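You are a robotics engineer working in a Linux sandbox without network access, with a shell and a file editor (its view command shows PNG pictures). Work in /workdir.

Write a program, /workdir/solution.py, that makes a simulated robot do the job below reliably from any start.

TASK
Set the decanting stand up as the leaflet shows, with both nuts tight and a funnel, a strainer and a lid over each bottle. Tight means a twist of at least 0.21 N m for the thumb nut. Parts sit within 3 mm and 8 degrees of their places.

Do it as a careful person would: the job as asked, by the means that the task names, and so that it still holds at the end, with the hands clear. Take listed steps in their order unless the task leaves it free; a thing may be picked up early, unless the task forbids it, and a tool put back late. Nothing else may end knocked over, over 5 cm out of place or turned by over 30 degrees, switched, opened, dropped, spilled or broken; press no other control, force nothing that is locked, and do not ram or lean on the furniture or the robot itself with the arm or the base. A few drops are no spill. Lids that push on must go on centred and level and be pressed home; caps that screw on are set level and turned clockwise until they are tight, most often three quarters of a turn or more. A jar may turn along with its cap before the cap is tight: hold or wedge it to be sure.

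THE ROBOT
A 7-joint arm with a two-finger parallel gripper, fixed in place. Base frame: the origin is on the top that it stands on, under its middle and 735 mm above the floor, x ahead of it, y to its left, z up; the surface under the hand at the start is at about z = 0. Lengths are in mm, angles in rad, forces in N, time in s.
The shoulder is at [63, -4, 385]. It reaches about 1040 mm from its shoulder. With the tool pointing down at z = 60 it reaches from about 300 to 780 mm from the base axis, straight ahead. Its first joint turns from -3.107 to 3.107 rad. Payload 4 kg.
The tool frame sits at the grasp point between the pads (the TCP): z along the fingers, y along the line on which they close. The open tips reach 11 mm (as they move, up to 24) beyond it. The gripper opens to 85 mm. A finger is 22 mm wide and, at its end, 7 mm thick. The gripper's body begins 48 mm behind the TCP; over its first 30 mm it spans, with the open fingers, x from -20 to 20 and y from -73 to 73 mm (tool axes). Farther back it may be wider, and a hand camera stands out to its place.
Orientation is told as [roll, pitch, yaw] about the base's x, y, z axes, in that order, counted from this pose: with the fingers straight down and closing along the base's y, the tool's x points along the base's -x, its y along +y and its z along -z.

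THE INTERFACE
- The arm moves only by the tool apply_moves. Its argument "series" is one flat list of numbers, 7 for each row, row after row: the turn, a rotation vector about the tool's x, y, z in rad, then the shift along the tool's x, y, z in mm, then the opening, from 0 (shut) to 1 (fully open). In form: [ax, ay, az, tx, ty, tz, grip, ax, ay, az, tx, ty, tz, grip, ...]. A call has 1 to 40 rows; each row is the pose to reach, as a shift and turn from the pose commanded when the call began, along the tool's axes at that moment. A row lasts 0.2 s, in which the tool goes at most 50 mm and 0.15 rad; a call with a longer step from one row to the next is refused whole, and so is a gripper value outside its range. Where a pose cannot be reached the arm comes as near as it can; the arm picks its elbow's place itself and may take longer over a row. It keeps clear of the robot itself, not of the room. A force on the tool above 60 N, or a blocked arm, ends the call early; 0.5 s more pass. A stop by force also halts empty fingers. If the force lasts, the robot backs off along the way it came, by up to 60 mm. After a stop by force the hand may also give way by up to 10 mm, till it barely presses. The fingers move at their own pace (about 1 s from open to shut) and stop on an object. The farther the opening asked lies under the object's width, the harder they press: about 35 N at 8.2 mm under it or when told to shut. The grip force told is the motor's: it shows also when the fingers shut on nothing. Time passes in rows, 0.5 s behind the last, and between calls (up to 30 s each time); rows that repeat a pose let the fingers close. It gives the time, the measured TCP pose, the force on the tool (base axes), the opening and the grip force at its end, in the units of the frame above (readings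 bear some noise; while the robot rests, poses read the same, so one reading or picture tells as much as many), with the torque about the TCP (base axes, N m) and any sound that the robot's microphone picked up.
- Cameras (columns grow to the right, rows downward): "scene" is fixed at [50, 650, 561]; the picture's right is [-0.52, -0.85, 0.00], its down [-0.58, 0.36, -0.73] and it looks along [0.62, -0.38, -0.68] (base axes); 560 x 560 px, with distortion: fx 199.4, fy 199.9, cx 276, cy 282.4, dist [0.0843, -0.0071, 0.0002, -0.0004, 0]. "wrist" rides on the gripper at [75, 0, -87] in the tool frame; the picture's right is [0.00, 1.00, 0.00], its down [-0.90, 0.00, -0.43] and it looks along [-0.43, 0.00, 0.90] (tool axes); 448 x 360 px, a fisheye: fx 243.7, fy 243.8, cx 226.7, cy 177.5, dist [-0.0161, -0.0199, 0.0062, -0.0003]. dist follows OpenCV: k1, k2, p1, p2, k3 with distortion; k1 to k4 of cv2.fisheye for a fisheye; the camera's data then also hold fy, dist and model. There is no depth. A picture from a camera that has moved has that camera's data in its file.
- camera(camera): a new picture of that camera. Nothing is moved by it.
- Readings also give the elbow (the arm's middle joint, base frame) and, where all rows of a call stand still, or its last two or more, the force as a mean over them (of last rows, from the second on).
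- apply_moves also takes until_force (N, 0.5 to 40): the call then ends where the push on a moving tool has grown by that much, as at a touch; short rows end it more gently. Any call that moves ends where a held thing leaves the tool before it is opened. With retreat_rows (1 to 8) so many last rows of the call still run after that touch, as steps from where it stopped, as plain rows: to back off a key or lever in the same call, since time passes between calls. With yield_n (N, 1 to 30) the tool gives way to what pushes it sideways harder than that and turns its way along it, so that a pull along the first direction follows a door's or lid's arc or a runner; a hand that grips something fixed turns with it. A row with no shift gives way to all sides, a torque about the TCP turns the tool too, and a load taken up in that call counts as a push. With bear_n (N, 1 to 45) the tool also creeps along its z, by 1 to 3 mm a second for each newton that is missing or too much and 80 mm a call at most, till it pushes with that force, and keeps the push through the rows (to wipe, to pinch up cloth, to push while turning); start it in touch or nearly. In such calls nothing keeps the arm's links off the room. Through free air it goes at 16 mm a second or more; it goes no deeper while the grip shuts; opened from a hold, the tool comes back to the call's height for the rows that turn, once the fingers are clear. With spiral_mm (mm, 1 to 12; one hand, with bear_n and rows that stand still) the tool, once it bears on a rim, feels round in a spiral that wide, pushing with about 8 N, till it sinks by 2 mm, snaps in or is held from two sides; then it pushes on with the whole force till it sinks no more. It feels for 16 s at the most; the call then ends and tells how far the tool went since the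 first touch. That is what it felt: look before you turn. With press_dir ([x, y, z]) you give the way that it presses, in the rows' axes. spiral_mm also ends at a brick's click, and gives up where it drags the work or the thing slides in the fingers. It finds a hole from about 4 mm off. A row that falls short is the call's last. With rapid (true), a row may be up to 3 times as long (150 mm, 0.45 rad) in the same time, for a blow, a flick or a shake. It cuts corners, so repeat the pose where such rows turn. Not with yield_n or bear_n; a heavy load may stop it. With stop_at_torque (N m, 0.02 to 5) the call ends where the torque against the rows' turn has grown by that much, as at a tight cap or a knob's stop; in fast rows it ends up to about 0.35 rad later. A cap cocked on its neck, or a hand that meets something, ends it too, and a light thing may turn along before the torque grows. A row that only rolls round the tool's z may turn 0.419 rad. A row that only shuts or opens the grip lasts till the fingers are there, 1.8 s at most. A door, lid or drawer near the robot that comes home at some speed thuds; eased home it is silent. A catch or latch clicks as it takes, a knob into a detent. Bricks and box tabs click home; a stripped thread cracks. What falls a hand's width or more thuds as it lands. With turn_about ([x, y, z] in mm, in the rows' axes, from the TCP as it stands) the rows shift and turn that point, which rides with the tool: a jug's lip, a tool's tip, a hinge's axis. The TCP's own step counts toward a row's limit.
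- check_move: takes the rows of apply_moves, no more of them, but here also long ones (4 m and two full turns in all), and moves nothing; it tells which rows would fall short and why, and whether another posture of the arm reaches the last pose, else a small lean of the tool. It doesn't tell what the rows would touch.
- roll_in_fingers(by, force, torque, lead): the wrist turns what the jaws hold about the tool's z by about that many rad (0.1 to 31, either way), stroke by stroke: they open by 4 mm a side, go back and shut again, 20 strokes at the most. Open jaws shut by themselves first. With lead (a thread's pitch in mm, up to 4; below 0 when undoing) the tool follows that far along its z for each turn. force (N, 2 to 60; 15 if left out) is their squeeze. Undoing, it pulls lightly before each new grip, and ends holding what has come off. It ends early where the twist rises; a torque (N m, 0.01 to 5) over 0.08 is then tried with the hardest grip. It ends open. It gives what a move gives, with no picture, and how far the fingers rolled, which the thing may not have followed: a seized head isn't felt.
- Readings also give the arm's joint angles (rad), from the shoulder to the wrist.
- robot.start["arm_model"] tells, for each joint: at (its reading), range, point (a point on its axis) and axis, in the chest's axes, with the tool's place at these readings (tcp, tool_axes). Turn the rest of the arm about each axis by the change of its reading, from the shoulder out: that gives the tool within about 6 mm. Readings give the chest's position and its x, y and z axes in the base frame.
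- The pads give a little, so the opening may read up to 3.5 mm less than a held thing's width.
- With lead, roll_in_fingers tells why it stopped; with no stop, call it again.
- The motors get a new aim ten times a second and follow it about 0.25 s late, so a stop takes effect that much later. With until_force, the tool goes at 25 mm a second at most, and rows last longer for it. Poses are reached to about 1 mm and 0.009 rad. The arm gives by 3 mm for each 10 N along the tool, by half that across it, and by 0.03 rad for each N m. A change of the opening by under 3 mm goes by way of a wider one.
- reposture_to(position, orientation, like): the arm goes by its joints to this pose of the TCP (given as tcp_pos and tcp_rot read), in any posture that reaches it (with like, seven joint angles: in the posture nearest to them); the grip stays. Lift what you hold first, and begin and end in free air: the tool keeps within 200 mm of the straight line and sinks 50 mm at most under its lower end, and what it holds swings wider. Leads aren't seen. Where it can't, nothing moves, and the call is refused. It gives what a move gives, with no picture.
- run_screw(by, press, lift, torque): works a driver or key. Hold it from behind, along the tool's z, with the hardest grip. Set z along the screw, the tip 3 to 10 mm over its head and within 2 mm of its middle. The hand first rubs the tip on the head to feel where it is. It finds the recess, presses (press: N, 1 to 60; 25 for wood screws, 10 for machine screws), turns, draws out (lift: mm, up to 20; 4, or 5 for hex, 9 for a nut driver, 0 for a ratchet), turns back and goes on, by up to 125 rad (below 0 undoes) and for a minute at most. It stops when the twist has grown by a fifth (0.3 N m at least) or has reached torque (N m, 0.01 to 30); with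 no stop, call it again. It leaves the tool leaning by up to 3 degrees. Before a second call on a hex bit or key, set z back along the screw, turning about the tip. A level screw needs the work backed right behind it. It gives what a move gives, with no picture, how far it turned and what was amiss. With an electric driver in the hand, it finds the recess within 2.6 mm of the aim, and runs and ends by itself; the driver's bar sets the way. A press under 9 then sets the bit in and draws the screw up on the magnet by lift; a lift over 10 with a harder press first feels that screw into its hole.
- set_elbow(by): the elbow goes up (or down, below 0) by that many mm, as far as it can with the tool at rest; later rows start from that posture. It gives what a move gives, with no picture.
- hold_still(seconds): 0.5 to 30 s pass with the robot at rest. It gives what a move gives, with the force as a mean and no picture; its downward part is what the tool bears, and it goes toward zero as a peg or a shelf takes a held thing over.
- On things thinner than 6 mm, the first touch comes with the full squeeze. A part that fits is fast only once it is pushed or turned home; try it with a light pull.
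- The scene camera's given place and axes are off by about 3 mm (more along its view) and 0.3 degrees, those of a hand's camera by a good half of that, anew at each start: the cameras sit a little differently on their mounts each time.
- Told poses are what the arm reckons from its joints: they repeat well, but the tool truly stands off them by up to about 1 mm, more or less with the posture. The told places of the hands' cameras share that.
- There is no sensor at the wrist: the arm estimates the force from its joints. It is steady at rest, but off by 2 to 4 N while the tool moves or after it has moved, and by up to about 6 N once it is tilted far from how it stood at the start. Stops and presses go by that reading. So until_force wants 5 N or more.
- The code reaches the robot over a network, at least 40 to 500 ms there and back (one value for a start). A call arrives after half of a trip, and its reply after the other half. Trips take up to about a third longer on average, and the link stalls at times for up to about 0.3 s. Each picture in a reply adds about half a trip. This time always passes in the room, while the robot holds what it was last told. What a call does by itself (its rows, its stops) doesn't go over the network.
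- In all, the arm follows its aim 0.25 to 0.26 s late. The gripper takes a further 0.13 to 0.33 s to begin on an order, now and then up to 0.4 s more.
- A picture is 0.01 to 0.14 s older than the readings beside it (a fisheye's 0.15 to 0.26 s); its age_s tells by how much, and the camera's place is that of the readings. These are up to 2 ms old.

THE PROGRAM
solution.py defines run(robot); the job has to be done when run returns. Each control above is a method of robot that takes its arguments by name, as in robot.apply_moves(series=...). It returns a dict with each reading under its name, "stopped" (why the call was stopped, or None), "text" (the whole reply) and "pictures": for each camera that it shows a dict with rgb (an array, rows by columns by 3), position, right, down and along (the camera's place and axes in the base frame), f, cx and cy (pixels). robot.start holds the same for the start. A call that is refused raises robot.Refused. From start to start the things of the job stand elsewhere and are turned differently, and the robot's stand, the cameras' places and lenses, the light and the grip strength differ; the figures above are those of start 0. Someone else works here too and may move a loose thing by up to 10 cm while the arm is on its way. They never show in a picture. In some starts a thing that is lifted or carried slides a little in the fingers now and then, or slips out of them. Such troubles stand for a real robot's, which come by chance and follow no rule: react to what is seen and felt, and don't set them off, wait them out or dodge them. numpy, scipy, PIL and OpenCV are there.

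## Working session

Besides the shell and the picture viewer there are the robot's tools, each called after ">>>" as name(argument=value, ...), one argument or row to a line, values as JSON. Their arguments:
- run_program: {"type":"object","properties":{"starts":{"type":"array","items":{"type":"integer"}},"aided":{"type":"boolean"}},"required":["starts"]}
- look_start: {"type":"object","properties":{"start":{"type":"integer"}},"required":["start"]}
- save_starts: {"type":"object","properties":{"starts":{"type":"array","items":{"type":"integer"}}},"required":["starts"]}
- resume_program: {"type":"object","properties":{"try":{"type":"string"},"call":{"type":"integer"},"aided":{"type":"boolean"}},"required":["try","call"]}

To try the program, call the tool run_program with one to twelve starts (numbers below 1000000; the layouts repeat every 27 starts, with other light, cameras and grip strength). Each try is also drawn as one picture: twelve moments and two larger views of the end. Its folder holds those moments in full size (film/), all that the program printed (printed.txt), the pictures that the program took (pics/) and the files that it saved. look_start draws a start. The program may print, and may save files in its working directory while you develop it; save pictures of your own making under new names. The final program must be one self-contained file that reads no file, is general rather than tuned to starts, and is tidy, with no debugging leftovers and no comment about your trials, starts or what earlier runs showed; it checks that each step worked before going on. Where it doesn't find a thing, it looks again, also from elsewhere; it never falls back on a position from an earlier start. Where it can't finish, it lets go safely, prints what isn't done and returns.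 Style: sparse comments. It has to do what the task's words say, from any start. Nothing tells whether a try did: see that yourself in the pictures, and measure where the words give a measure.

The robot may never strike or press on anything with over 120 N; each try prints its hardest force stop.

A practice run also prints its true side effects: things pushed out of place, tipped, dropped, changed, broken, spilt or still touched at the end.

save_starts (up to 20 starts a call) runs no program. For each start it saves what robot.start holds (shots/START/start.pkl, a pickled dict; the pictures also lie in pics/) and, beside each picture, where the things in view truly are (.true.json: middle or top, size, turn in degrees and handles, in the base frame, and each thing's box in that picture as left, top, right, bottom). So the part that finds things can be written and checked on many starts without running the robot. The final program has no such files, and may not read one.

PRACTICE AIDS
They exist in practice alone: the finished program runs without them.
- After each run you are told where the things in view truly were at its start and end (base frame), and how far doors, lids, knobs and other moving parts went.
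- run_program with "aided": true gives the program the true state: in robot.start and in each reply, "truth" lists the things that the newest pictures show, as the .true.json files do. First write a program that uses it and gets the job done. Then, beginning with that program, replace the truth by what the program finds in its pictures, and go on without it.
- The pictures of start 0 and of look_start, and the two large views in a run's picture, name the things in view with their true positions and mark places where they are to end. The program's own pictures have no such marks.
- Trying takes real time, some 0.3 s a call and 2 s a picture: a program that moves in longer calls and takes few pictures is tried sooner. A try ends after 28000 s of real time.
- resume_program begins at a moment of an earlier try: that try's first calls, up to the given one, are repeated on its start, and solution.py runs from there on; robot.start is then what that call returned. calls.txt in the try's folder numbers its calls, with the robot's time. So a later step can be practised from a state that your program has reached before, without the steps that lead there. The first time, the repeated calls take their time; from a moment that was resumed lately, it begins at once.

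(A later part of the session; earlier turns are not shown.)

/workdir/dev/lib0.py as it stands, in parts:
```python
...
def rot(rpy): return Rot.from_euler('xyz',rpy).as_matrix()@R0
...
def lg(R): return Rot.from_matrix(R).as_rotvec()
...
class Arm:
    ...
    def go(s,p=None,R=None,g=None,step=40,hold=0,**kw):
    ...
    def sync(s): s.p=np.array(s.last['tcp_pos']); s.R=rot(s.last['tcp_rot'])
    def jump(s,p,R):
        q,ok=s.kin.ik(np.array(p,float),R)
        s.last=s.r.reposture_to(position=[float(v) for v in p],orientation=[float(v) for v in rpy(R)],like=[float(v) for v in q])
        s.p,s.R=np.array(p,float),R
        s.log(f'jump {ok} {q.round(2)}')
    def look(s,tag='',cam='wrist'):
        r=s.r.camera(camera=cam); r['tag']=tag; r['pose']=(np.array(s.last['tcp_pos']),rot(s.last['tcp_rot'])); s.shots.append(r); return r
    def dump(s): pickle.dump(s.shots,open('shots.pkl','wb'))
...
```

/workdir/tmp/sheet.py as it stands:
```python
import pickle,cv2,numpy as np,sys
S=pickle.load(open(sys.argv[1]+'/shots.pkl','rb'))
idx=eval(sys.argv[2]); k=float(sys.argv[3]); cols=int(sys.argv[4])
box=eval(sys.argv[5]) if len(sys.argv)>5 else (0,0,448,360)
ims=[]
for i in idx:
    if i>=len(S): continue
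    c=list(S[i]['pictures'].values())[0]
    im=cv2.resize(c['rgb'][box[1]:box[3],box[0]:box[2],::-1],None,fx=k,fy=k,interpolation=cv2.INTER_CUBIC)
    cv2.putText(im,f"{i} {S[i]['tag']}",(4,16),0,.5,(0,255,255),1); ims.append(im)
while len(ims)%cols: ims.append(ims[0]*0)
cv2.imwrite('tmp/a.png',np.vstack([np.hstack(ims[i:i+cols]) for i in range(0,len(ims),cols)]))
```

View /workdir/tmp/b.png

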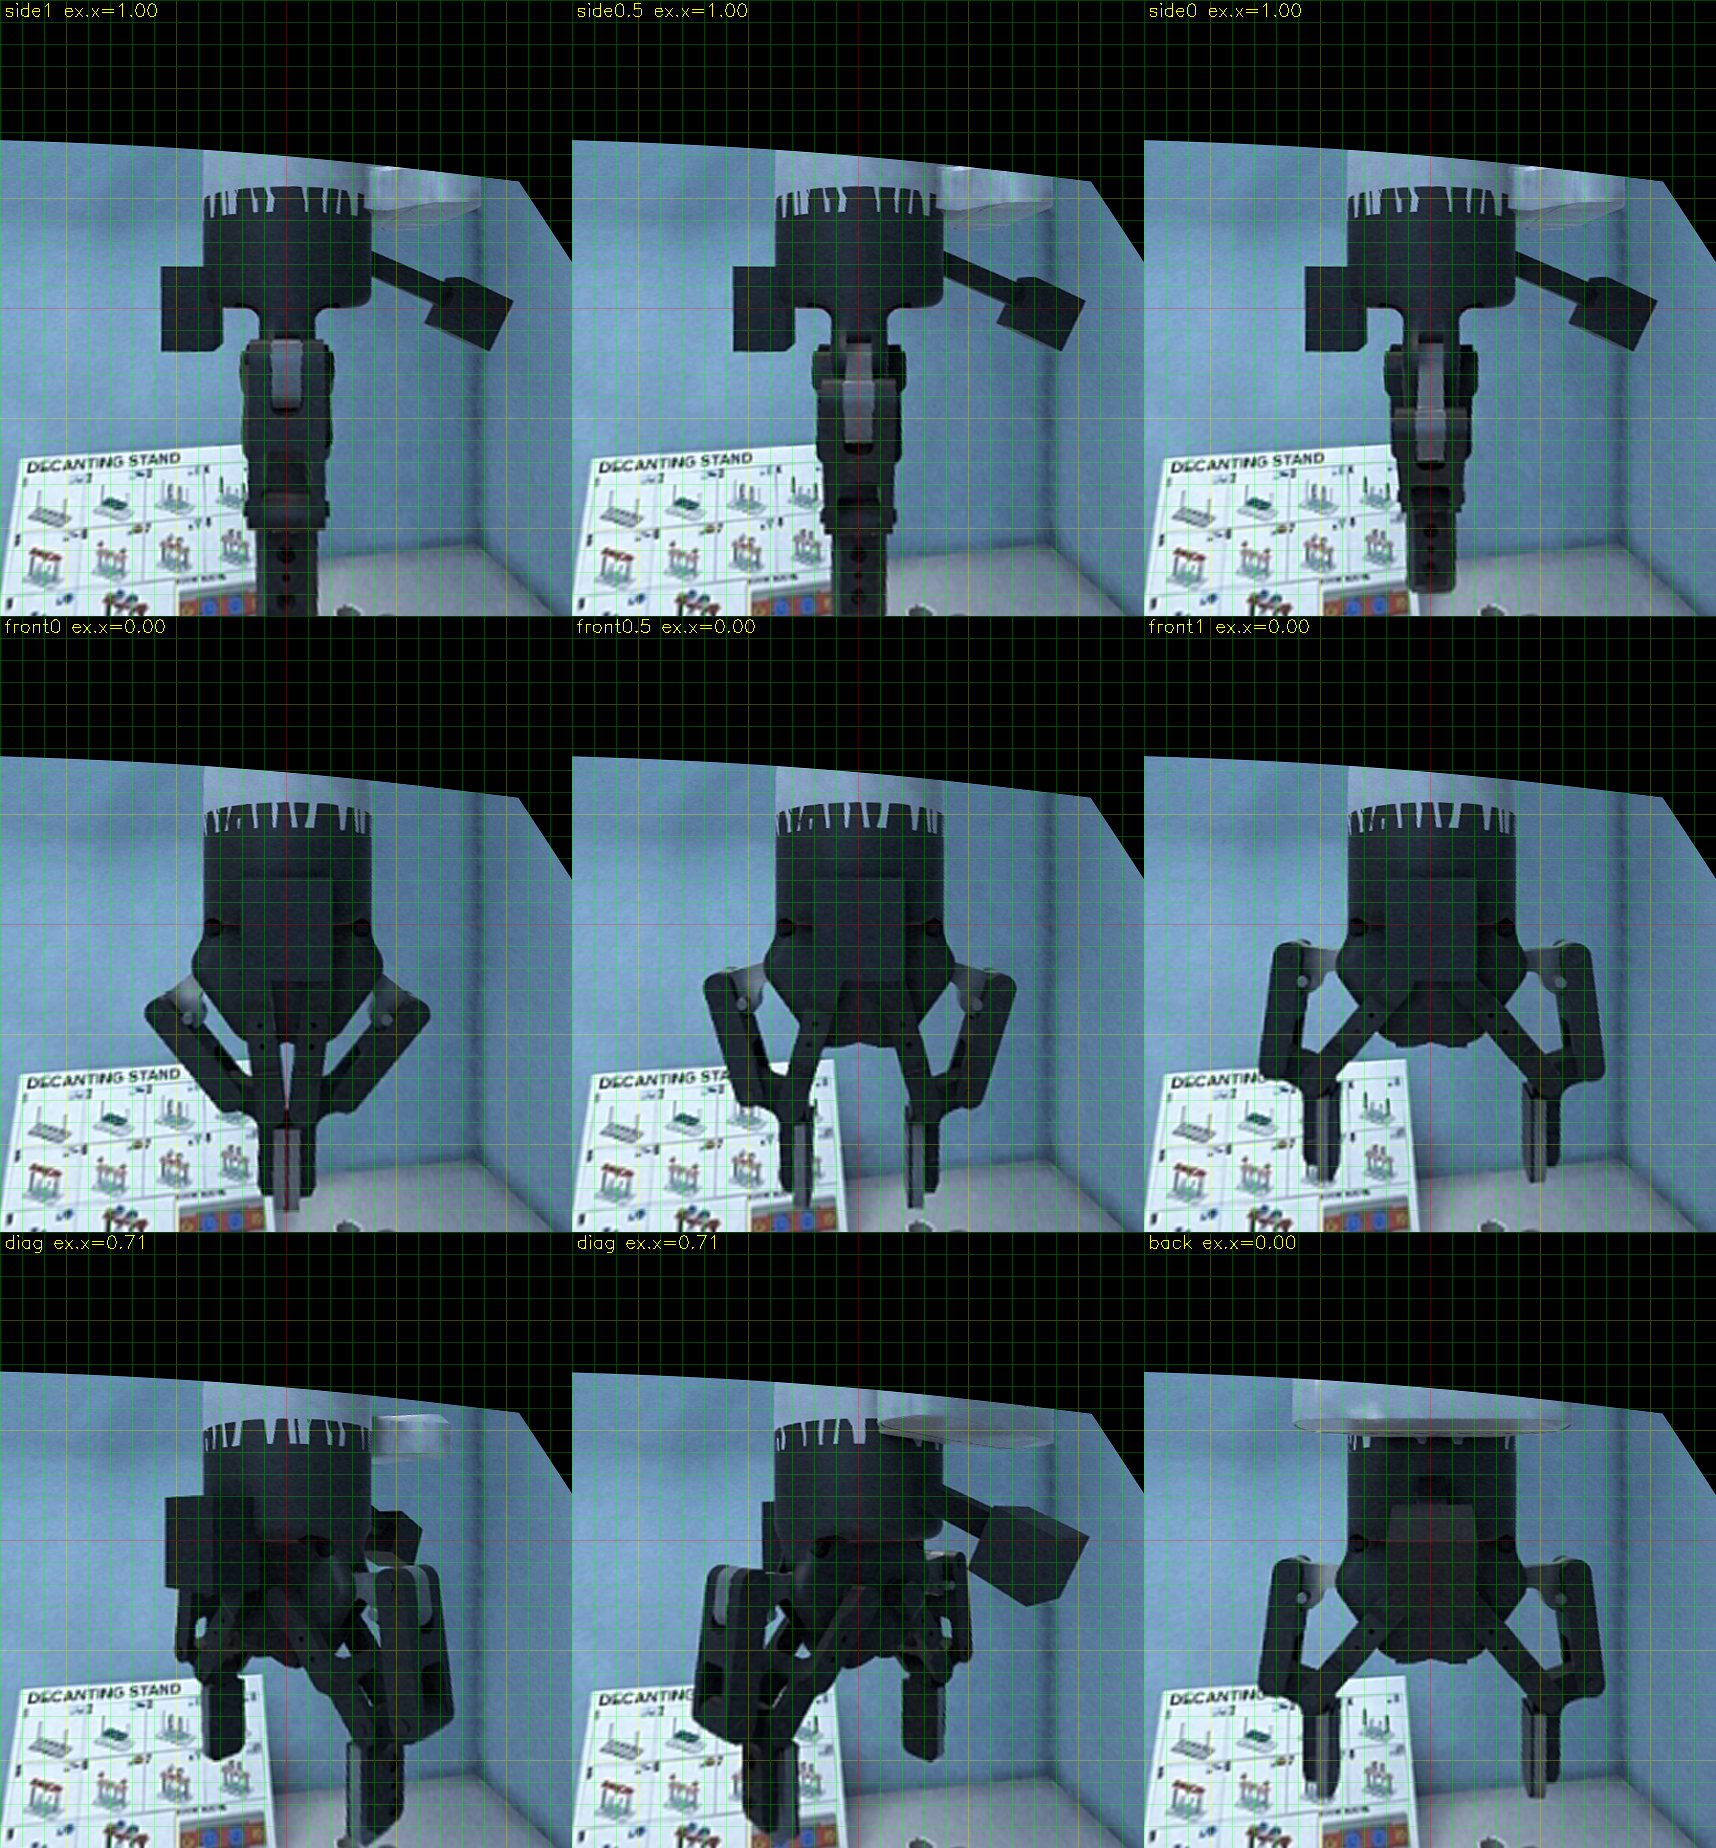

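View /workdir/tmp/a.png

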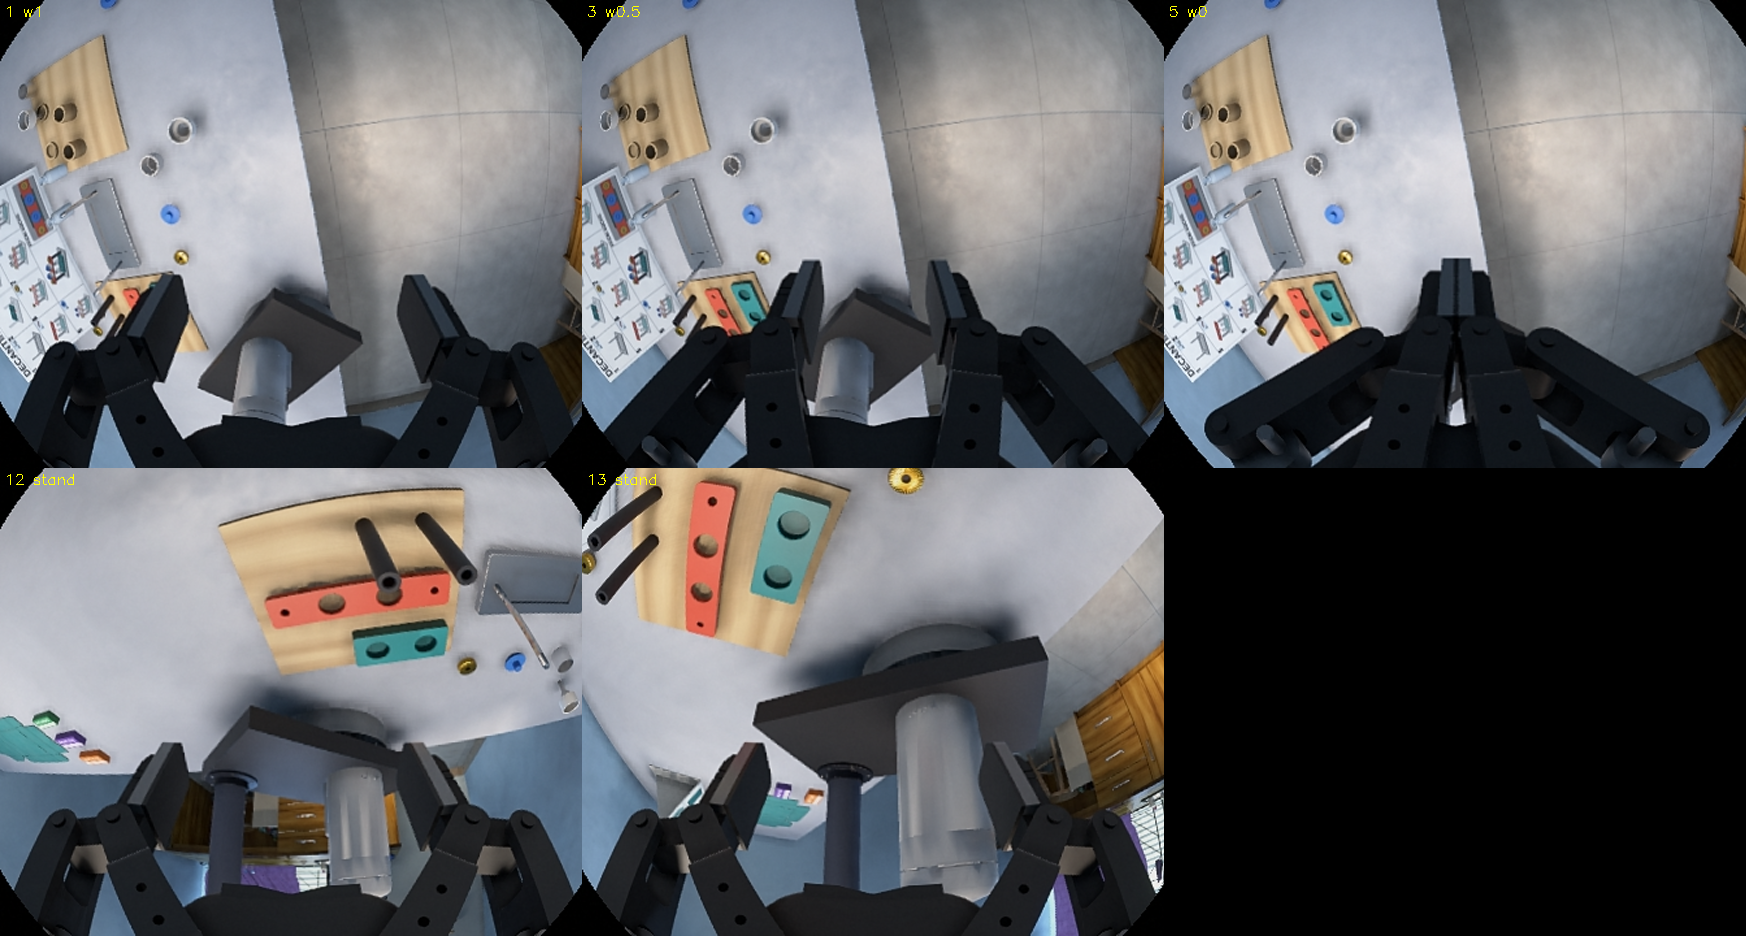

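```bash
cd /workdir; cat dev/lib0.py > solution.py; cat >> solution.py <<'E'
def tip(w): return 24-(57.15-np.sqrt(57.15**2-(w/2-4.9)**2))*13/14.1
def Y(d): return rot([0,0,np.radians(d)])
def fine(a,p,R):
    a.go(p,R,hold=1)
def pick(a,xy,ztip,w,yaw,tag,H=260):
    R=Y(yaw); a.go([*a.p[:2],H]); a.go([*xy,H],R,min(1,(w+16)/85))
    z=ztip+tip(w)
    a.go([*xy,z+45],hold=1); a.look('pre '+tag)
    a.go([*xy,z],step=15,hold=1)
    a.go(g=0); a.go([*xy,z+15],step=5); a.go([*xy,H]); a.look('held '+tag)
    return z
def place(a,xy,z,yaw,w,tag,H=260,above=12,spiral=0,then=None):
    a.go([*xy,H],Y(yaw)); a.go([*xy,z+above],hold=1); a.look('over '+tag)
    a.go([*xy,z-6],step=3,until_force=6)
    print('>>',tag,'expected',z,'got',a.p[2])
    if a.p[2]>z+1.5 and spiral:
        a.go(hold=3,bear_n=8,spiral_mm=spiral)
        print('>> spiral',tag,a.p-[*xy,z])
    if then is not None:
        a.go([*a.p[:2],then-5],step=5,until_force=10)
        print('>>',tag,'then expected',then,'got',a.p[2])
    a.look('in '+tag)
    if w:
        a.go(g=(w+12)/85); a.go(a.p+[0,0,40],step=15); a.look('done '+tag)
def run(robot):
    a=Arm(robot)
    B=np.array([284,297.]); u=np.array([np.cos(np.radians(-3)),np.sin(np.radians(-3))])
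    a.go([400,280,300]); a.jump([300,280,300],Y(180))
    z=pick(a,(80,252),8+6,52,180,'nest')
    place(a,B,z-8+9,177,52,'nest',spiral=4)
    for xy,s in (((606,376),1),((646,231),-1)):
        z=pick(a,xy,8+45,28,180,'bottle')
        place(a,B+s*31*u,z-8+13,177+(180-50 if s>0 else 50)-(360 if s>0 else 0)*0 if s<0 else 177+130,28,'bottle',above=22,spiral=4)
        a.go([*a.p[:2],260]); a.go(R=Y(230))
    for xy,s in (((110,412),1),((50,412),-1)):
        z=pick(a,xy,8+72,18,180,'sleeve',H=290)
        place(a,B+s*82*u,z-8+133,177,18,'sleeve',H=290,spiral=4,then=z-8+12)
    z=pick(a,(35,335),17-3,42,180,'bar')
    place(a,B,z-17+133,177,42,'bar',spiral=4,then=z-17+114)
    z=pick(a,(254,203),2,30,180,'nut')
    place(a,B-82*u,z+137,177,0,'nut',spiral=0)
    a.dump()
E
```

```text
(no output)
```

>>> run_program(
  starts=[4],
  aided=true,
)

```text
start 4: the program ran to its end; ended at 196 s after 126 calls; force stops 0; side effects: ds nut is still touched; picture: runs/006_start4/film.png
truly, at the start (base frame, mm): steel stand base middle [284.0, 297.0, 70.0], turned -3.0 degrees; bottle nest middle [80.0, 252.0, 16.0], turned 0.0 degrees; funnel bar middle [35.0, 335.0, 21.0], turned 0.0 degrees; spacer sleeve middle [110.0, 412.0, 59.0], turned 0.0 degrees; open frosted bottle middle [646.0, 231.0, 48.0], turned 48.0 degrees; cup funnel middle [551.0, 597.0, 31.0], turned 157.0 degrees; strainer cup middle [727.0, 215.0, 15.0], turned 86.0 degrees; dust lid middle [266.0, 407.0, 11.0], turned 106.0 degrees; spacer sleeve middle [50.0, 412.0, 59.0], turned 0.0 degrees; open frosted bottle middle [606.0, 376.0, 48.0], turned -71.0 degrees; cup funnel middle [542.0, 248.0, 39.0], turned 21.0 degrees; strainer cup middle [661.0, 138.0, 15.0],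 turned -2.0 degrees; dust lid middle [349.0, 175.0, 11.0], turned -85.0 degrees; thumb nut middle [254.0, 203.0, 7.0], turned -93.0 degrees; thumb nut middle [-59.0, 496.0, 7.0], turned 99.0 degrees; second decanting stand parts board middle [545.0, 330.0, 25.0], turned 0.0 degrees
truly, at the end (base frame, mm): steel stand base middle [284.0, 297.0, 70.0], turned -3.0 degrees; bottle nest middle [80.0, 252.0, 16.0], turned 0.0 degrees; funnel bar middle [284.0, 298.0, 120.0], turned -3.0 degrees; spacer sleeve middle [366.0, 293.0, 65.0], turned -3.0 degrees; open frosted bottle middle [253.0, 299.0, 50.0], turned 95.0 degrees; cup funnel middle [551.0, 597.0, 31.0], turned 157.0 degrees; strainer cup middle [727.0, 215.0, 15.0], turned 86.0 degrees; dust lid middle [266.0, 407.0, 11.0], turned 106.0 degrees; spacer sleeve middle [202.0, 302.0, 65.0], turned -3.0 degrees; open frosted bottle middle [310.0, 298.0, 50.0], turned 54.0 degrees; cup funnel middle [542.0, 248.0, 39.0], turned 21.0 degrees; strainer cup middle [661.0, 138.0, 15.0], turned -2.0 degrees; dust lid middle [349.0, 175.0, 11.0], turned -85.0 degrees; thumb nut middle [202.0, 301.0, 138.0], turned -96.0 degrees; thumb nut middle [-59.0, 496.0, 7.0], turned 99.0 degrees; first decanting stand parts board middle [35.0, 330.0, 12.0], turned 0.0 degrees
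0.1] err [-0.9 -0.4  0.1] [ 0.004  -0.003   0.0004] F [-0.5, -0.7, -0.4] M [0.06, -0.06, -0.01] o 45.5 0.1 q [0.602, 0.166, -0.229, 2.234, 0.056, 0.742, -0.869]
go 183.4 None p [252.7, 202.2, 69.8] err [-1.3  -0.8  -0.37] [0.     0.     0.0004] F [-0.3, -0.2, 0.2] M [-0.08, -0.13, 0.06] o 45.5 0.1 q [0.81, 0.747, 0.007, 2.416, 0.229, -0.021, -1.033]
go 185.2 None p [253.0, 202.4, 25.5] err [-1.   -0.6   0.33] [ 0.     -0.002   0.0004] F [-1.0, 0.0, 0.4] M [-0.1, -0.22, 0.04] o 45.5 0.0 q [0.84, 0.902, 0.045, 2.403, 0.213, -0.169, -1.023]
go 186.7 None p [253.0, 202.5, 25.7] err [-1.   -0.5   0.53] [ 0.002  -0.002   0.0004] F [-0.4, -1.1, 0.0] M [0.08, -0.15, -0.01] o 30.1 36.3 q [0.84, 0.902, 0.045, 2.403, 0.213, -0.169, -1.023]
go 188.0 None p [253.3, 202.4, 40.2] err [-0.7  -0.6   0.03] [ 0.     -0.002   0.0004] F [-1.6, 0.6, -1.3] M [-0.26, -0.3, -0.16] o 30.1 35.8 q [0.831, 0.852, 0.035, 2.409, 0.213, -0.122, -1.021]
go 190.0 None p [252.8, 202.4, 260.3] err [-1.2 -0.6  0.3] [-0.     -0.002  -0.0016] F [-2.8, 0.8, 0.2] M [-0.03, -0.39, -0.02] o 30.1 36.1 q [0.569, 0.169, -0.269, 2.231, 0.068, 0.747, -0.885]
go 191.5 None p [201.4, 300.7, 260.2] err [-0.71 -0.59  0.2 ] [ 0.0001  0.002  -0.0002] F [0.2, -0.6, -0.9] M [0.04, 0.05, 0.04] o 30.1 35.8 q [0.86, 0.284, -0.325, 2.08, 0.124, 0.796, -1.312]
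go 192.9 None p [201.6, 300.9, 174.3] err [-0.51 -0.39  0.13] [ 0.0011  0.0019 -0.0002] F [-0.6, 0.5, -1.2] M [-0.17, -0.24, -0.04] o 30.1 35.5 q [0.939, 0.476, -0.244, 2.194, 0.229, 0.494, -1.408]
go 195.4 stopped in row 6: the force on the tool changed by as much as was asked; the commanded pose now lies on the row's line, as far along as the tool got p [202.1, 300.8, 157.1] err [-0.01 -0.49  0.93] [ 0.0012  0.0029 -0.0002] F [-1.2, -0.5, 0.9] M [-0.09, -0.34, -0.02] o 30.1 35.9 q [0.958, 0.52, -0.216, 2.208, 0.248, 0.435, -1.424]
t: 195.4 | tcp_pos: [202.1, 300.8, 157.1] | tcp_rot: [-0.001, -0.003, 3.089] | contact_force: [-1.2, -0.5, 0.9] | moment: [-0.09, -0.34, -0.02] | opening: 30.1 | gripper_force: 35.9 | joint angles: [0.958, 0.52, -0.216, 2.208, 0.248, 0.435, -1.424] | elbow: [184.0, 167.0, 751.1] | joints allow a turn about the tool's z of: [3.142, -5.585] | chest position: [-0.0, 0.1, 384.8] | chest axes: [[1.0, 0.0, 0.0], [0.0, 1.0, 0.0], [0.0, 0.0, 1.0]] | stopped in row 6: the force on the tool changed by as much as was asked; the commanded pose now lies on the row's line, as far along as the tool got
>> nut expected 162.1706225358122 got 157.1
```

```bash
cd /workdir; cut -c1-200 runs/006_start4/printed.txt | sed 's/ M \[[^]]*\]//' | head -24; grep -E '^>>' runs/006_start4/printed.txt; grep -E '^t:' runs/006_start4/printed.txt | sed 's/.*chest axes[^|]*|//' | sort | uniq -c;  python3 tmp/sheet.py runs/006_start4 'range(40)' 0.75 5
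```

```text
go 1.0 None p [399.5, 279.6, 299.7] err [-0.5 -0.4 -0.3] [-0.002 -0.002 -0.   ] F [-0.7, 0.5, 0.3] o 85.0 0.2 q [0.424, 0.449, -0.382, 1.681, 0.192, 1.051, 2.274]
jump True [ 0.86  0.27 -0.    1.92  0.    0.96 -0.86] 10.9 None p [299.9, 280.5, 300.0] err [-0.1  0.5  0. ] [-0.002  -0.002   0.0016] F [0.3, 0.0, -1.7] o 85.0 0.0 q [0.892, 0.26
go 11.8 None p [299.8, 279.9, 259.4] err [-0.2 -0.1 -0.6] [-0.003  -0.      0.0016] F [-0.9, 1.0, -0.1] o 85.0 0.1 q [0.887, 0.335, 0.033, 1.981, -0.012, 0.829, -0.845]
go 13.8 None p [80.0, 251.8, 260.3] err [ 0.  -0.2  0.3] [-0.002  -0.004   0.0016] F [-0.7, 0.0, 0.3] o 68.2 0.1 q [1.335, 0.108, -0.169, 2.304, 0.033, 0.733, -1.527]
go 15.2 None p [79.9, 251.7, 121.6] err [-0.1  -0.3  42.32] [-0.005  -0.      0.0016] F [-0.9, -0.4, 0.7] o 68.2 0.1 q [1.459, 0.55, -0.037, 2.482, 0.175, 0.115, -1.663]
go 16.3 None p [79.9, 252.1, 121.9] err [-0.1   0.1  87.62] [-0.002  -0.002   0.0016] F [-1.0, 0.1, 1.3] o 68.2 0.1 q [1.463, 0.548, -0.033, 2.484, 0.175, 0.112, -1.663]
go 18.4 None p [79.8, 252.0, 121.4] err [-0.2   0.   87.12] [-0.002  -0.002   0.0016] F [-1.0, -0.5, -0.1] o 0.0 29.2 q [1.464, 0.552, -0.033, 2.484, 0.175, 0.108, -1.663]
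go 19.7 None p [79.5, 252.1, 136.6] err [-0.5   0.1  87.32] [ 0.     -0.002   0.0016] F [-0.2, -0.5, -0.5] o 0.0 29.2 q [1.447, 0.494, -0.056, 2.475, 0.164, 0.176, -1.656]
go 21.6 None p [80.3, 251.6, 347.7] err [ 0.3 -0.4 87.7] [ 0.002  -0.003  -0.0004] F [-1.9, -0.3, -0.2] o 0.0 28.9 q [1.211, -0.056, -0.262, 2.114, -0.012, 1.08, -1.464]
go 24.5 None p [283.4, 297.0, 347.8] err [-0.6  0.  87.8] [ 0.0038 -0.0042  0.0038] F [-0.9, 0.6, -1.4] o 0.0 28.6 q [0.902, 0.211, -0.024, 1.817, 0.007, 1.108, -0.977]
go 27.3 None p [284.7, 297.2, 134.8] err [ 0.7   0.2  87.52] [ 0.002  -0.0001 -0.0032] F [-1.2, -0.6, -0.8] o 0.0 29.0 q [0.929, 0.609, 0.01, 2.101, -0.016, 0.429, -0.96]
go 29.4 None p [284.3, 297.6, 116.7] err [ 0.3   0.6  87.42] [ 0.      0.     -0.0032] F [-1.8, 0.8, 0.0] o 0.0 28.5 q [0.929, 0.654, 0.01, 2.108, -0.017, 0.377, -0.958]
t: 29.4 | tcp_pos: [284.3, 297.6, 116.7] | tcp_rot: [0.0, 0.0, 3.086] | contact_force: [-1.8, 0.8, 0.0] | moment: [-0.22, -0.24, 0.2] | opening: 0.0 | gripper_force: 28.5 | joint angles: [0.929, 0.654
>> nest expected 35.27726392394099 got 116.7
go 44.9 None p [293.1, 291.5, 50.4] err [  8.8  -6.1 -66.3] [ 0.001  -0.0171 -0.005 ] F [0.1, -1.4, 8.8] o 0.0 28.6 q [0.922, 0.829, 0.024, 2.122, -0.031, 0.176, -0.934]
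t: 44.9 | tcp_pos: [293.1, 291.5, 50.4] | tcp_rot: [-0.002, 0.017, 3.081] | contact_force: [0.1, -1.4, 8.8] | mean force: [1.17, -0.08, 5.46] | moment: [-0.04, -0.72, 0.04] | opening: 0.0 | gripper_fo
>> spiral nest [ 9.1        -5.5        15.12273608]
go 47.3 None p [293.2, 291.3, 50.4] err [ 0.1 -0.2  0. ] [-0.0001 -0.002   0.    ] F [-0.8, 0.3, 1.3] o 64.4 0.1 q [0.925, 0.829, 0.028, 2.126, -0.031, 0.175, -0.935]
go 48.5 None p [291.3, 290.4, 87.7] err [-1.8 -1.1 -2.7] [-0.0031  0.0152 -0.001 ] F [-1.2, -1.4, -0.6] o 64.4 0.1 q [0.909, 0.73, 0.017, 2.119, -0.033, 0.293, -0.925]
go 50.7 None p [294.1, 290.4, 256.8] err [ 1.  -1.1 -3.2] [-0.0031  0.0152 -0.001 ] F [-1.9, 0.6, -1.3] o 64.4 0.0 q [0.922, 0.346, 0.04, 1.976, -0.014, 0.822, -0.935]
go 53.2 None p [607.5, 375.0, 251.7] err [ 1.5 -1.  -8.3] [-0.002   0.019  -0.0016] F [0.4, 0.3, -0.8] o 44.4 0.0 q [0.609, 1.016, 0.049, 0.7, -0.051, 1.445, -0.578]
go 54.8 None p [605.2, 375.5, 112.7] err [-0.8  -0.5  -8.63] [-0.002   0.018  -0.0016] F [-0.5, -1.4, -0.4] o 44.4 0.0 q [0.614, 1.145, 0.045, 0.874, -0.054, 1.138, -0.572]
go 56.5 None p [604.4, 375.0, 67.5] err [-1.6  -1.   -8.83] [-0.002   0.016  -0.0016] F [-0.4, 0.9, -0.2] o 44.4 0.1 q [0.614, 1.206, 0.044, 0.89, -0.056, 1.061, -0.571]
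go 58.2 None p [604.4, 375.0, 67.2] err [-1.6  -1.   -9.13] [-0.002   0.016  -0.0016] F [-0.9, 0.5, 0.7] o 28.0 35.6 q [0.614, 1.206, 0.044, 0.89, -0.056, 1.061, -0.571]
>> nest expected 35.27726392394099 got 116.7
>> spiral nest [ 9.1        -5.5        15.12273608]
>> bottle expected 81.32773555638384 got 71.7
>> bottle expected 81.32773555638384 got 78.0
>> sleeve expected 228.86422944028766 got 223.0
>> sleeve then expected 107.86422944028766 got 108.6
>> sleeve expected 228.86422944028766 got 222.7
>> sleeve then expected 107.86422944028766 got 110.1
>> bar expected 151.86589938975862 got 145.6
>> bar then expected 132.86589938975862 got 134.3
>> nut expected 162.1706225358122 got 157.1
      1  stopped in row 10: the force on the tool changed by as much as was asked; the commanded pose now lies on the row's line, as far along as the tool got
      1  stopped in row 24: the force on the tool changed by as much as was asked; the commanded pose now lies on the row's line, as far along as the tool got
      1  stopped in row 25: the force on the tool changed by as much as was asked; the commanded pose now lies on the row's line, as far along as the tool got
      1  stopped in row 4: the force on the tool changed by as much as was asked; the commanded pose now lies on the row's line, as far along as the tool got
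      1  stopped in row 6: the force on the tool changed by as much as was asked; the commanded pose now lies on the row's line, as far along as the tool got
      1 t: 119.0 | tcp_pos: [365.2, 292.1, 223.0] | tcp_rot: [0.002, 0.005, 3.087] | contact_force: [-1.9, 0.8, -0.7] | moment: [-0.31, -0.22, 0.21] | opening: 17.8 | gripper_force: 36.2 | joint angles: [0.737, 0.496, -0.038, 1.861, 0.033, 0.784, -0.848] | elbow: [211.9, 131.1, 755.0] | joints allow a turn about the tool's z of: [3.316, -4.887] | chest position: [-0.0, 0.1, 384.8] | chest axes: [[1.0, 0.0, 0.0], [0.0, 1.0, 0.0], [0.0, 0.0, 1.0]]
      1 t: 145.7 | tcp_pos: [202.2, 301.0, 222.7] | tcp_rot: [0.0, -0.002, 3.088] | contact_force: [-0.1, -0.7, -1.4] | moment: [-0.17, 0.05, 0.1] | opening: 17.8 | gripper_force: 35.9 | joint angles: [1.012, 0.349, -0.14, 2.14, 0.073, 0.658, -1.257] | elbow: [140.1, 119.1, 781.2] | joints allow a turn about the tool's z of: [1.745, -5.76] | chest position: [-0.0, 0.1, 384.8] | chest axes: [[1.0, 0.0, 0.0], [0.0, 1.0, 0.0], [0.0, 0.0, 1.0]]
      1 t: 174.4 | tcp_pos: [283.3, 296.3, 145.6] | tcp_rot: [0.001, 0.002, 3.093] | contact_force: [-0.3, -0.9, -0.2] | moment: [0.05, -0.18, 0.07] | opening: 42.0 | gripper_force: 34.8 | joint angles: [0.806, 0.59, -0.157, 2.094, 0.197, 0.471, -1.164] | elbow: [224.8, 165.2, 735.0] | joints allow a turn about the tool's z of: [3.142, -5.236] | chest position: [-0.0, 0.1, 384.8] | chest axes: [[1.0, 0.0, 0.0], [0.0, 1.0, 0.0], [0.0, 0.0, 1.0]]
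      1 t: 29.4 | tcp_pos: [284.3, 297.6, 116.7] | tcp_rot: [0.0, 0.0, 3.086] | contact_force: [-1.8, 0.8, 0.0] | moment: [-0.22, -0.24, 0.2] | opening: 0.0 | gripper_force: 28.5 | joint angles: [0.929, 0.654, 0.01, 2.108, -0.017, 0.377, -0.958] | elbow: [217.9, 202.1, 718.0] | joints allow a turn about the tool's z of: [3.142, -5.236] | chest position: [-0.0, 0.1, 384.8] | chest axes: [[1.0, 0.0, 0.0], [0.0, 1.0, 0.0], [0.0, 0.0, 1.0]]
      1 t: 44.9 | tcp_pos: [293.1, 291.5, 50.4] | tcp_rot: [-0.002, 0.017, 3.081] | contact_force: [0.1, -1.4, 8.8] | mean force: [1.17, -0.08, 5.46] | moment: [-0.04, -0.72, 0.04] | opening: 0.0 | gripper_force: 28.6 | joint angles: [0.922, 0.829, 0.024, 2.122, -0.031, 0.176, -0.934] | elbow: [252.0, 244.0, 668.8] | joints allow a turn about the tool's z of: [3.316, -5.236] | the tool went since the first touch: [7.7, -6.5, -4.0] | chest position: [-0.0, 0.1, 384.8] | chest axes: [[1.0, 0.0, 0.0001], [0.0, 1.0, 0.0001], [-0.0001, -0.0001, 1.0]]
      1 t: 69.8 | tcp_pos: [313.2, 294.6, 71.7] | tcp_rot: [-0.012, 0.011, -0.924] | contact_force: [-0.9, 0.4, -2.3] | moment: [-0.11, -0.15, 0.17] | opening: 27.6 | gripper_force: 35.7 | joint angles: [0.646, 0.819, -0.286, 2.044, 0.571, 0.367, 0.831] | elbow: [308.0, 179.8, 674.0] | joints allow a turn about the tool's z of: [5.585, -2.793] | chest position: [-0.0, 0.1, 384.8] | chest axes: [[1.0, 0.0, 0.0], [0.0, 1.0, 0.0], [0.0, 0.0, 1.0]]
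```

View /workdir/tmp/a.png

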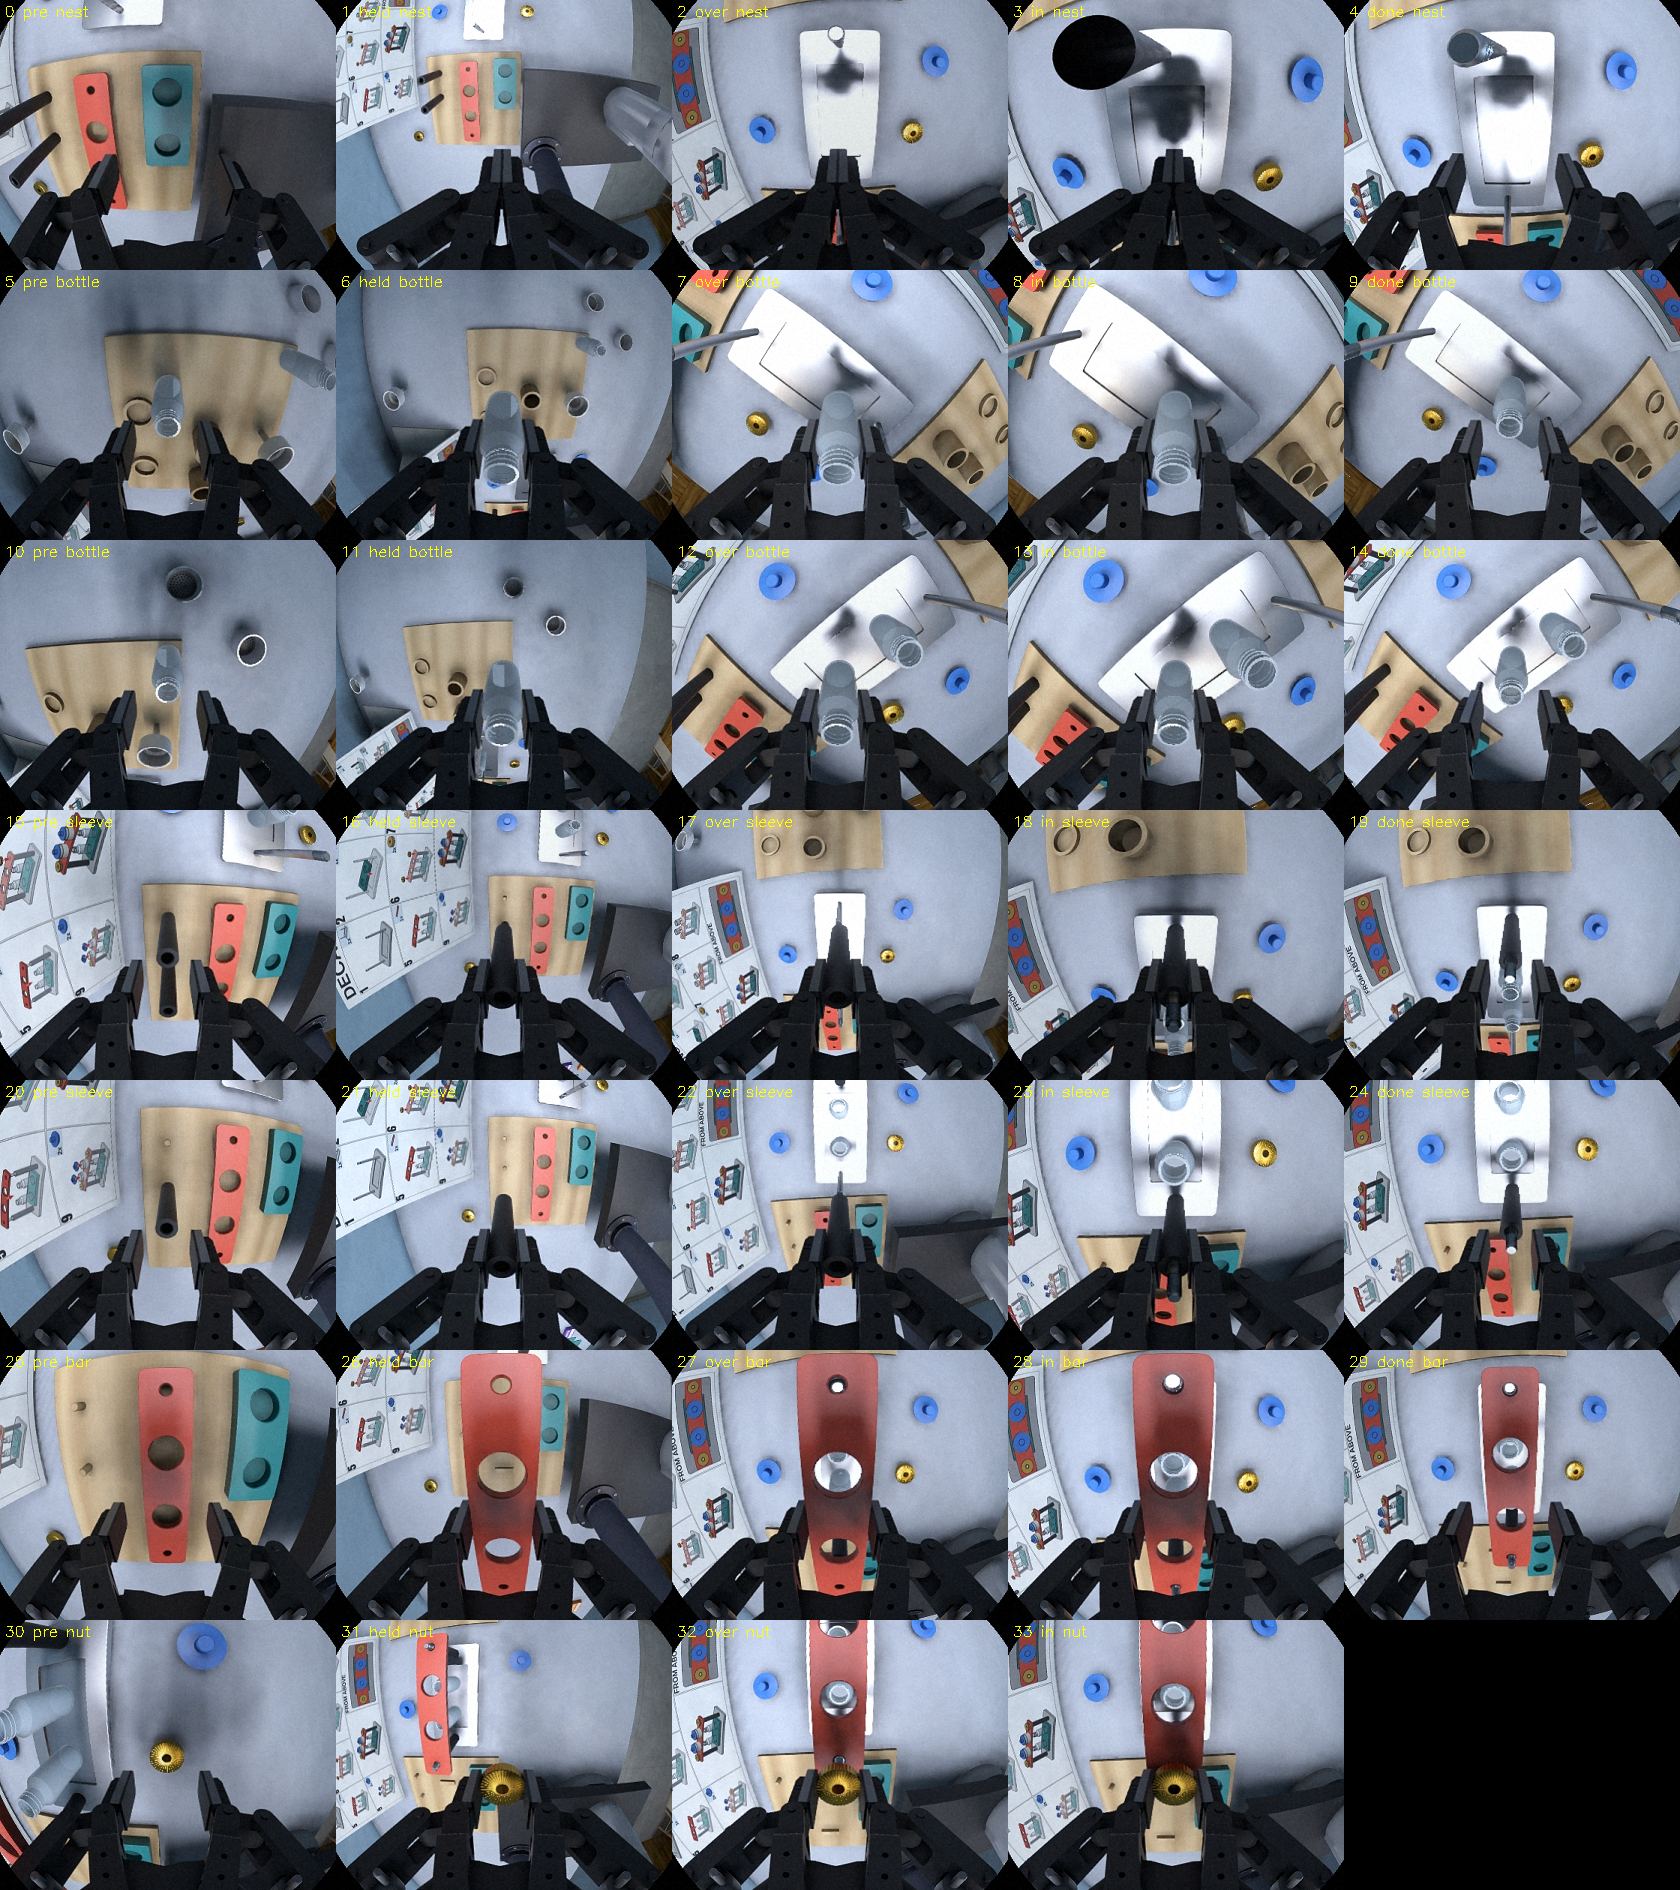

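```bash
cd /workdir; tail -3 runs/006_start4/calls.txt; cat dev/lib0.py > solution.py; cat >> solution.py <<'E'
def Y(d): return rot([0,0,np.radians(d)])
def short(r): 
    return ' | '.join(l for l in r['text'].split('\n') if not l.startswith(('chest','elbow','joints allow')))
def check(a,wps,g):
    rows=[]
    for p,R in wps: rows+=[*lg(a.R.T@R),*(a.R.T@(np.array(p)-a.p)),g]
    t=time.time(); r=a.r.check_move(series=[float(v) for v in rows]); 
    return r['text'],{k:v for k,v in r.items() if k!='text'},round(time.time()-t,2)
def run(robot):
    print(robot.start.keys())
    a=Arm(robot); a.g=0
    for i in range(4):
        t=time.time()
        r=robot.roll_in_fingers(by=31,force=15,torque=0.4,lead=1.25); print(time.time()-t,short(r), r.keys())
        a.last=r; a.look('rolled')
        print([t for t in a.shots[-1]['truth'] if 'nut' in t['name']])
        if i>=1: break
    a.sync(); a.g=a.last['opening']/85
    a.go(a.p+[0,0,60]); a.look('up')
    a.go([80,300,260],Y(180),0.8)
    for y in (252,260,270,280):
      for yaw in (180,270,225,340):
        print(y,yaw,check(a,[((80,y,260),Y(180+(yaw-180)/2)),((80,y,260),Y(yaw))]+[((80,y,z),Y(yaw)) for z in (150,120,100,80,60,34)],0.8))
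    a.dump()
E
```

```text
124 193.1 s camera
125 195.4 s apply_moves
126 195.6 s camera
```

>>> resume_program(
  try="runs/006_start4",
  call=126,
  aided=true,
)

```text
start 4: the program ran to its end; ended at 331 s after 23 calls; force stops 0; side effects: none; picture: runs/007_start4/film.png
truly, at the start (base frame, mm): steel stand base middle [284.0, 297.0, 70.0], turned -3.0 degrees; bottle nest middle [80.0, 252.0, 16.0], turned 0.0 degrees; funnel bar middle [35.0, 335.0, 21.0], turned 0.0 degrees; spacer sleeve middle [110.0, 412.0, 59.0], turned 0.0 degrees; open frosted bottle middle [646.0, 231.0, 48.0], turned 48.0 degrees; cup funnel middle [551.0, 597.0, 31.0], turned 157.0 degrees; strainer cup middle [727.0, 215.0, 15.0], turned 86.0 degrees; dust lid middle [266.0, 407.0, 11.0], turned 106.0 degrees; spacer sleeve middle [50.0, 412.0, 59.0], turned 0.0 degrees; open frosted bottle middle [606.0, 376.0, 48.0], turned -71.0 degrees; cup funnel middle [542.0, 248.0, 39.0], turned 21.0 degrees; strainer cup middle [661.0, 138.0, 15.0], turned -2.0 degrees; dust lid middle [349.0, 175.0, 11.0], turned -85.0 degrees; thumb nut middle [254.0, 203.0, 7.0], turned -93.0 degrees; thumb nut middle [-59.0, 496.0, 7.0], turned 99.0 degrees; second decanting stand parts board middle [545.0, 330.0, 25.0], turned 0.0 degrees
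truly, at the end (base frame, mm): steel stand base middle [284.0, 297.0, 70.0], turned -3.0 degrees; bottle nest middle [80.0, 252.0, 16.0], turned 0.0 degrees; funnel bar middle [284.0, 298.0, 120.0], turned -3.0 degrees; spacer sleeve middle [366.0, 293.0, 65.0], turned -3.0 degrees; open frosted bottle middle [253.0, 299.0, 50.0], turned 95.0 degrees; cup funnel middle [551.0, 597.0, 31.0], turned 157.0 degrees; strainer cup middle [727.0, 215.0, 15.0], turned 86.0 degrees; dust lid middle [266.0, 407.0, 11.0], turned 106.0 degrees; spacer sleeve middle [202.0, 302.0, 65.0], turned -3.0 degrees; open frosted bottle middle [310.0, 298.0, 50.0], turned 54.0 degrees; cup funnel middle [542.0, 248.0, 39.0], turned 21.0 degrees; strainer cup middle [661.0, 138.0, 15.0], turned -2.0 degrees; dust lid middle [349.0, 175.0, 11.0], turned -85.0 degrees; thumb nut middle [202.0, 301.0, 133.0], turned 102.0 degrees; thumb nut middle [-59.0, 496.0, 7.0], turned 99.0 degrees; first decanting stand parts board middle [35.0, 330.0, 12.0], turned 0.0 degrees
ould fall short': "row 7, 8 (row 7: the arm would meet the robot's body; short by 14.0 mm and 0.0 rad; no clear posture reaches the last pose from here; it does with the tool turned by [-0.244, 0.087, 0.0] rad about the base axes)", 'truth': [{'name': 'steel stand base', 'centre': [284.0, 297.0, 70.0], 'size': [200.0, 90.0, 139.0], 'yaw': -3.0, 'tilt': 0, 'foot_top_z': [0.0, 139.0]}, {'name': 'bottle nest', 'centre': [80.0, 252.0, 16.0], 'size': [120.0, 52.0, 16.0], 'yaw': 0.0, 'tilt': 0, 'foot_top_z': [8.0, 24.0]}, {'name': 'funnel bar', 'centre': [284.0, 298.0, 120.0], 'size': [200.0, 42.0, 8.0], 'yaw': -3.0, 'tilt': 0, 'foot_top_z': [116.0, 124.0]}, {'name': 'spacer sleeve', 'centre': [366.0, 293.0, 65.0], 'size': [18.0, 18.0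, 102.0], 'yaw': -3.0, 'tilt': 0, 'foot_top_z': [14.0, 116.0]}, {'name': 'open frosted bottle', 'centre': [253.0, 299.0, 50.0], 'size': [28.0, 28.0, 80.0], 'yaw': 95.0, 'tilt': 0, 'foot_top_z': [10.0, 90.0]}, {'name': 'cup funnel', 'centre': [551.0, 597.0, 31.0], 'size': [43.0, 43.0, 62.0], 'yaw': 157.0, 'tilt': 0, 'foot_top_z': [0.0, 62.0]}, {'name': 'strainer cup', 'centre': [727.0, 215.0, 15.0], 'size': [37.0, 37.0, 29.0], 'yaw': 86.0, 'tilt': 0, 'foot_top_z': [0.0, 29.0]}, {'name': 'dust lid', 'centre': [266.0, 407.0, 11.0], 'size': [40.0, 40.0, 22.0], 'yaw': 106.0, 'tilt': 0, 'foot_top_z': [0.0, 22.0]}, {'name': 'spacer sleeve', 'centre': [202.0, 302.0, 65.0], 'size': [18.0, 18.0, 102.0], 'yaw': -3.0, 'tilt': 0, 'foot_top_z': [14.0, 116.0]}, {'name': 'open frosted bottle', 'centre': [310.0, 298.0, 50.0], 'size': [28.0, 28.0, 80.0], 'yaw': 54.0, 'tilt': 0, 'foot_top_z': [10.0, 90.0]}, {'name': 'cup funnel', 'centre': [542.0, 248.0, 39.0], 'size': [43.0, 43.0, 62.0], 'yaw': 21.0, 'tilt': 0, 'foot_top_z': [8.0, 70.0]}, {'name': 'strainer cup', 'centre': [661.0, 138.0, 15.0], 'size': [37.0, 37.0, 29.0], 'yaw': -2.0, 'tilt': 0, 'foot_top_z': [0.0, 29.0]}, {'name': 'dust lid', 'centre': [349.0, 175.0, 11.0], 'size': [40.0, 40.0, 22.0], 'yaw': -85.0, 'tilt': 0, 'foot_top_z': [0.0, 22.0]}, {'name': 'thumb nut', 'centre': [202.0, 301.0, 133.0], 'size': [30.0, 30.0, 14.0], 'yaw': 102.0, 'tilt': 0, 'foot_top_z': [126.0, 140.0]}, {'name': 'thumb nut', 'centre': [-59.0, 496.0, 7.0], 'size': [30.0, 30.0, 14.0], 'yaw': 99.0, 'tilt': 0, 'foot_top_z': [0.0, 14.0]}, {'name': 'first decanting stand parts board', 'centre': [35.0, 330.0, 12.0], 'size': [240.0, 230.0, 24.0], 'yaw': 0.0, 'tilt': 0, 'foot_top_z': [0.0, 24.0]}], 'pictures': {}}, 0.67)
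```

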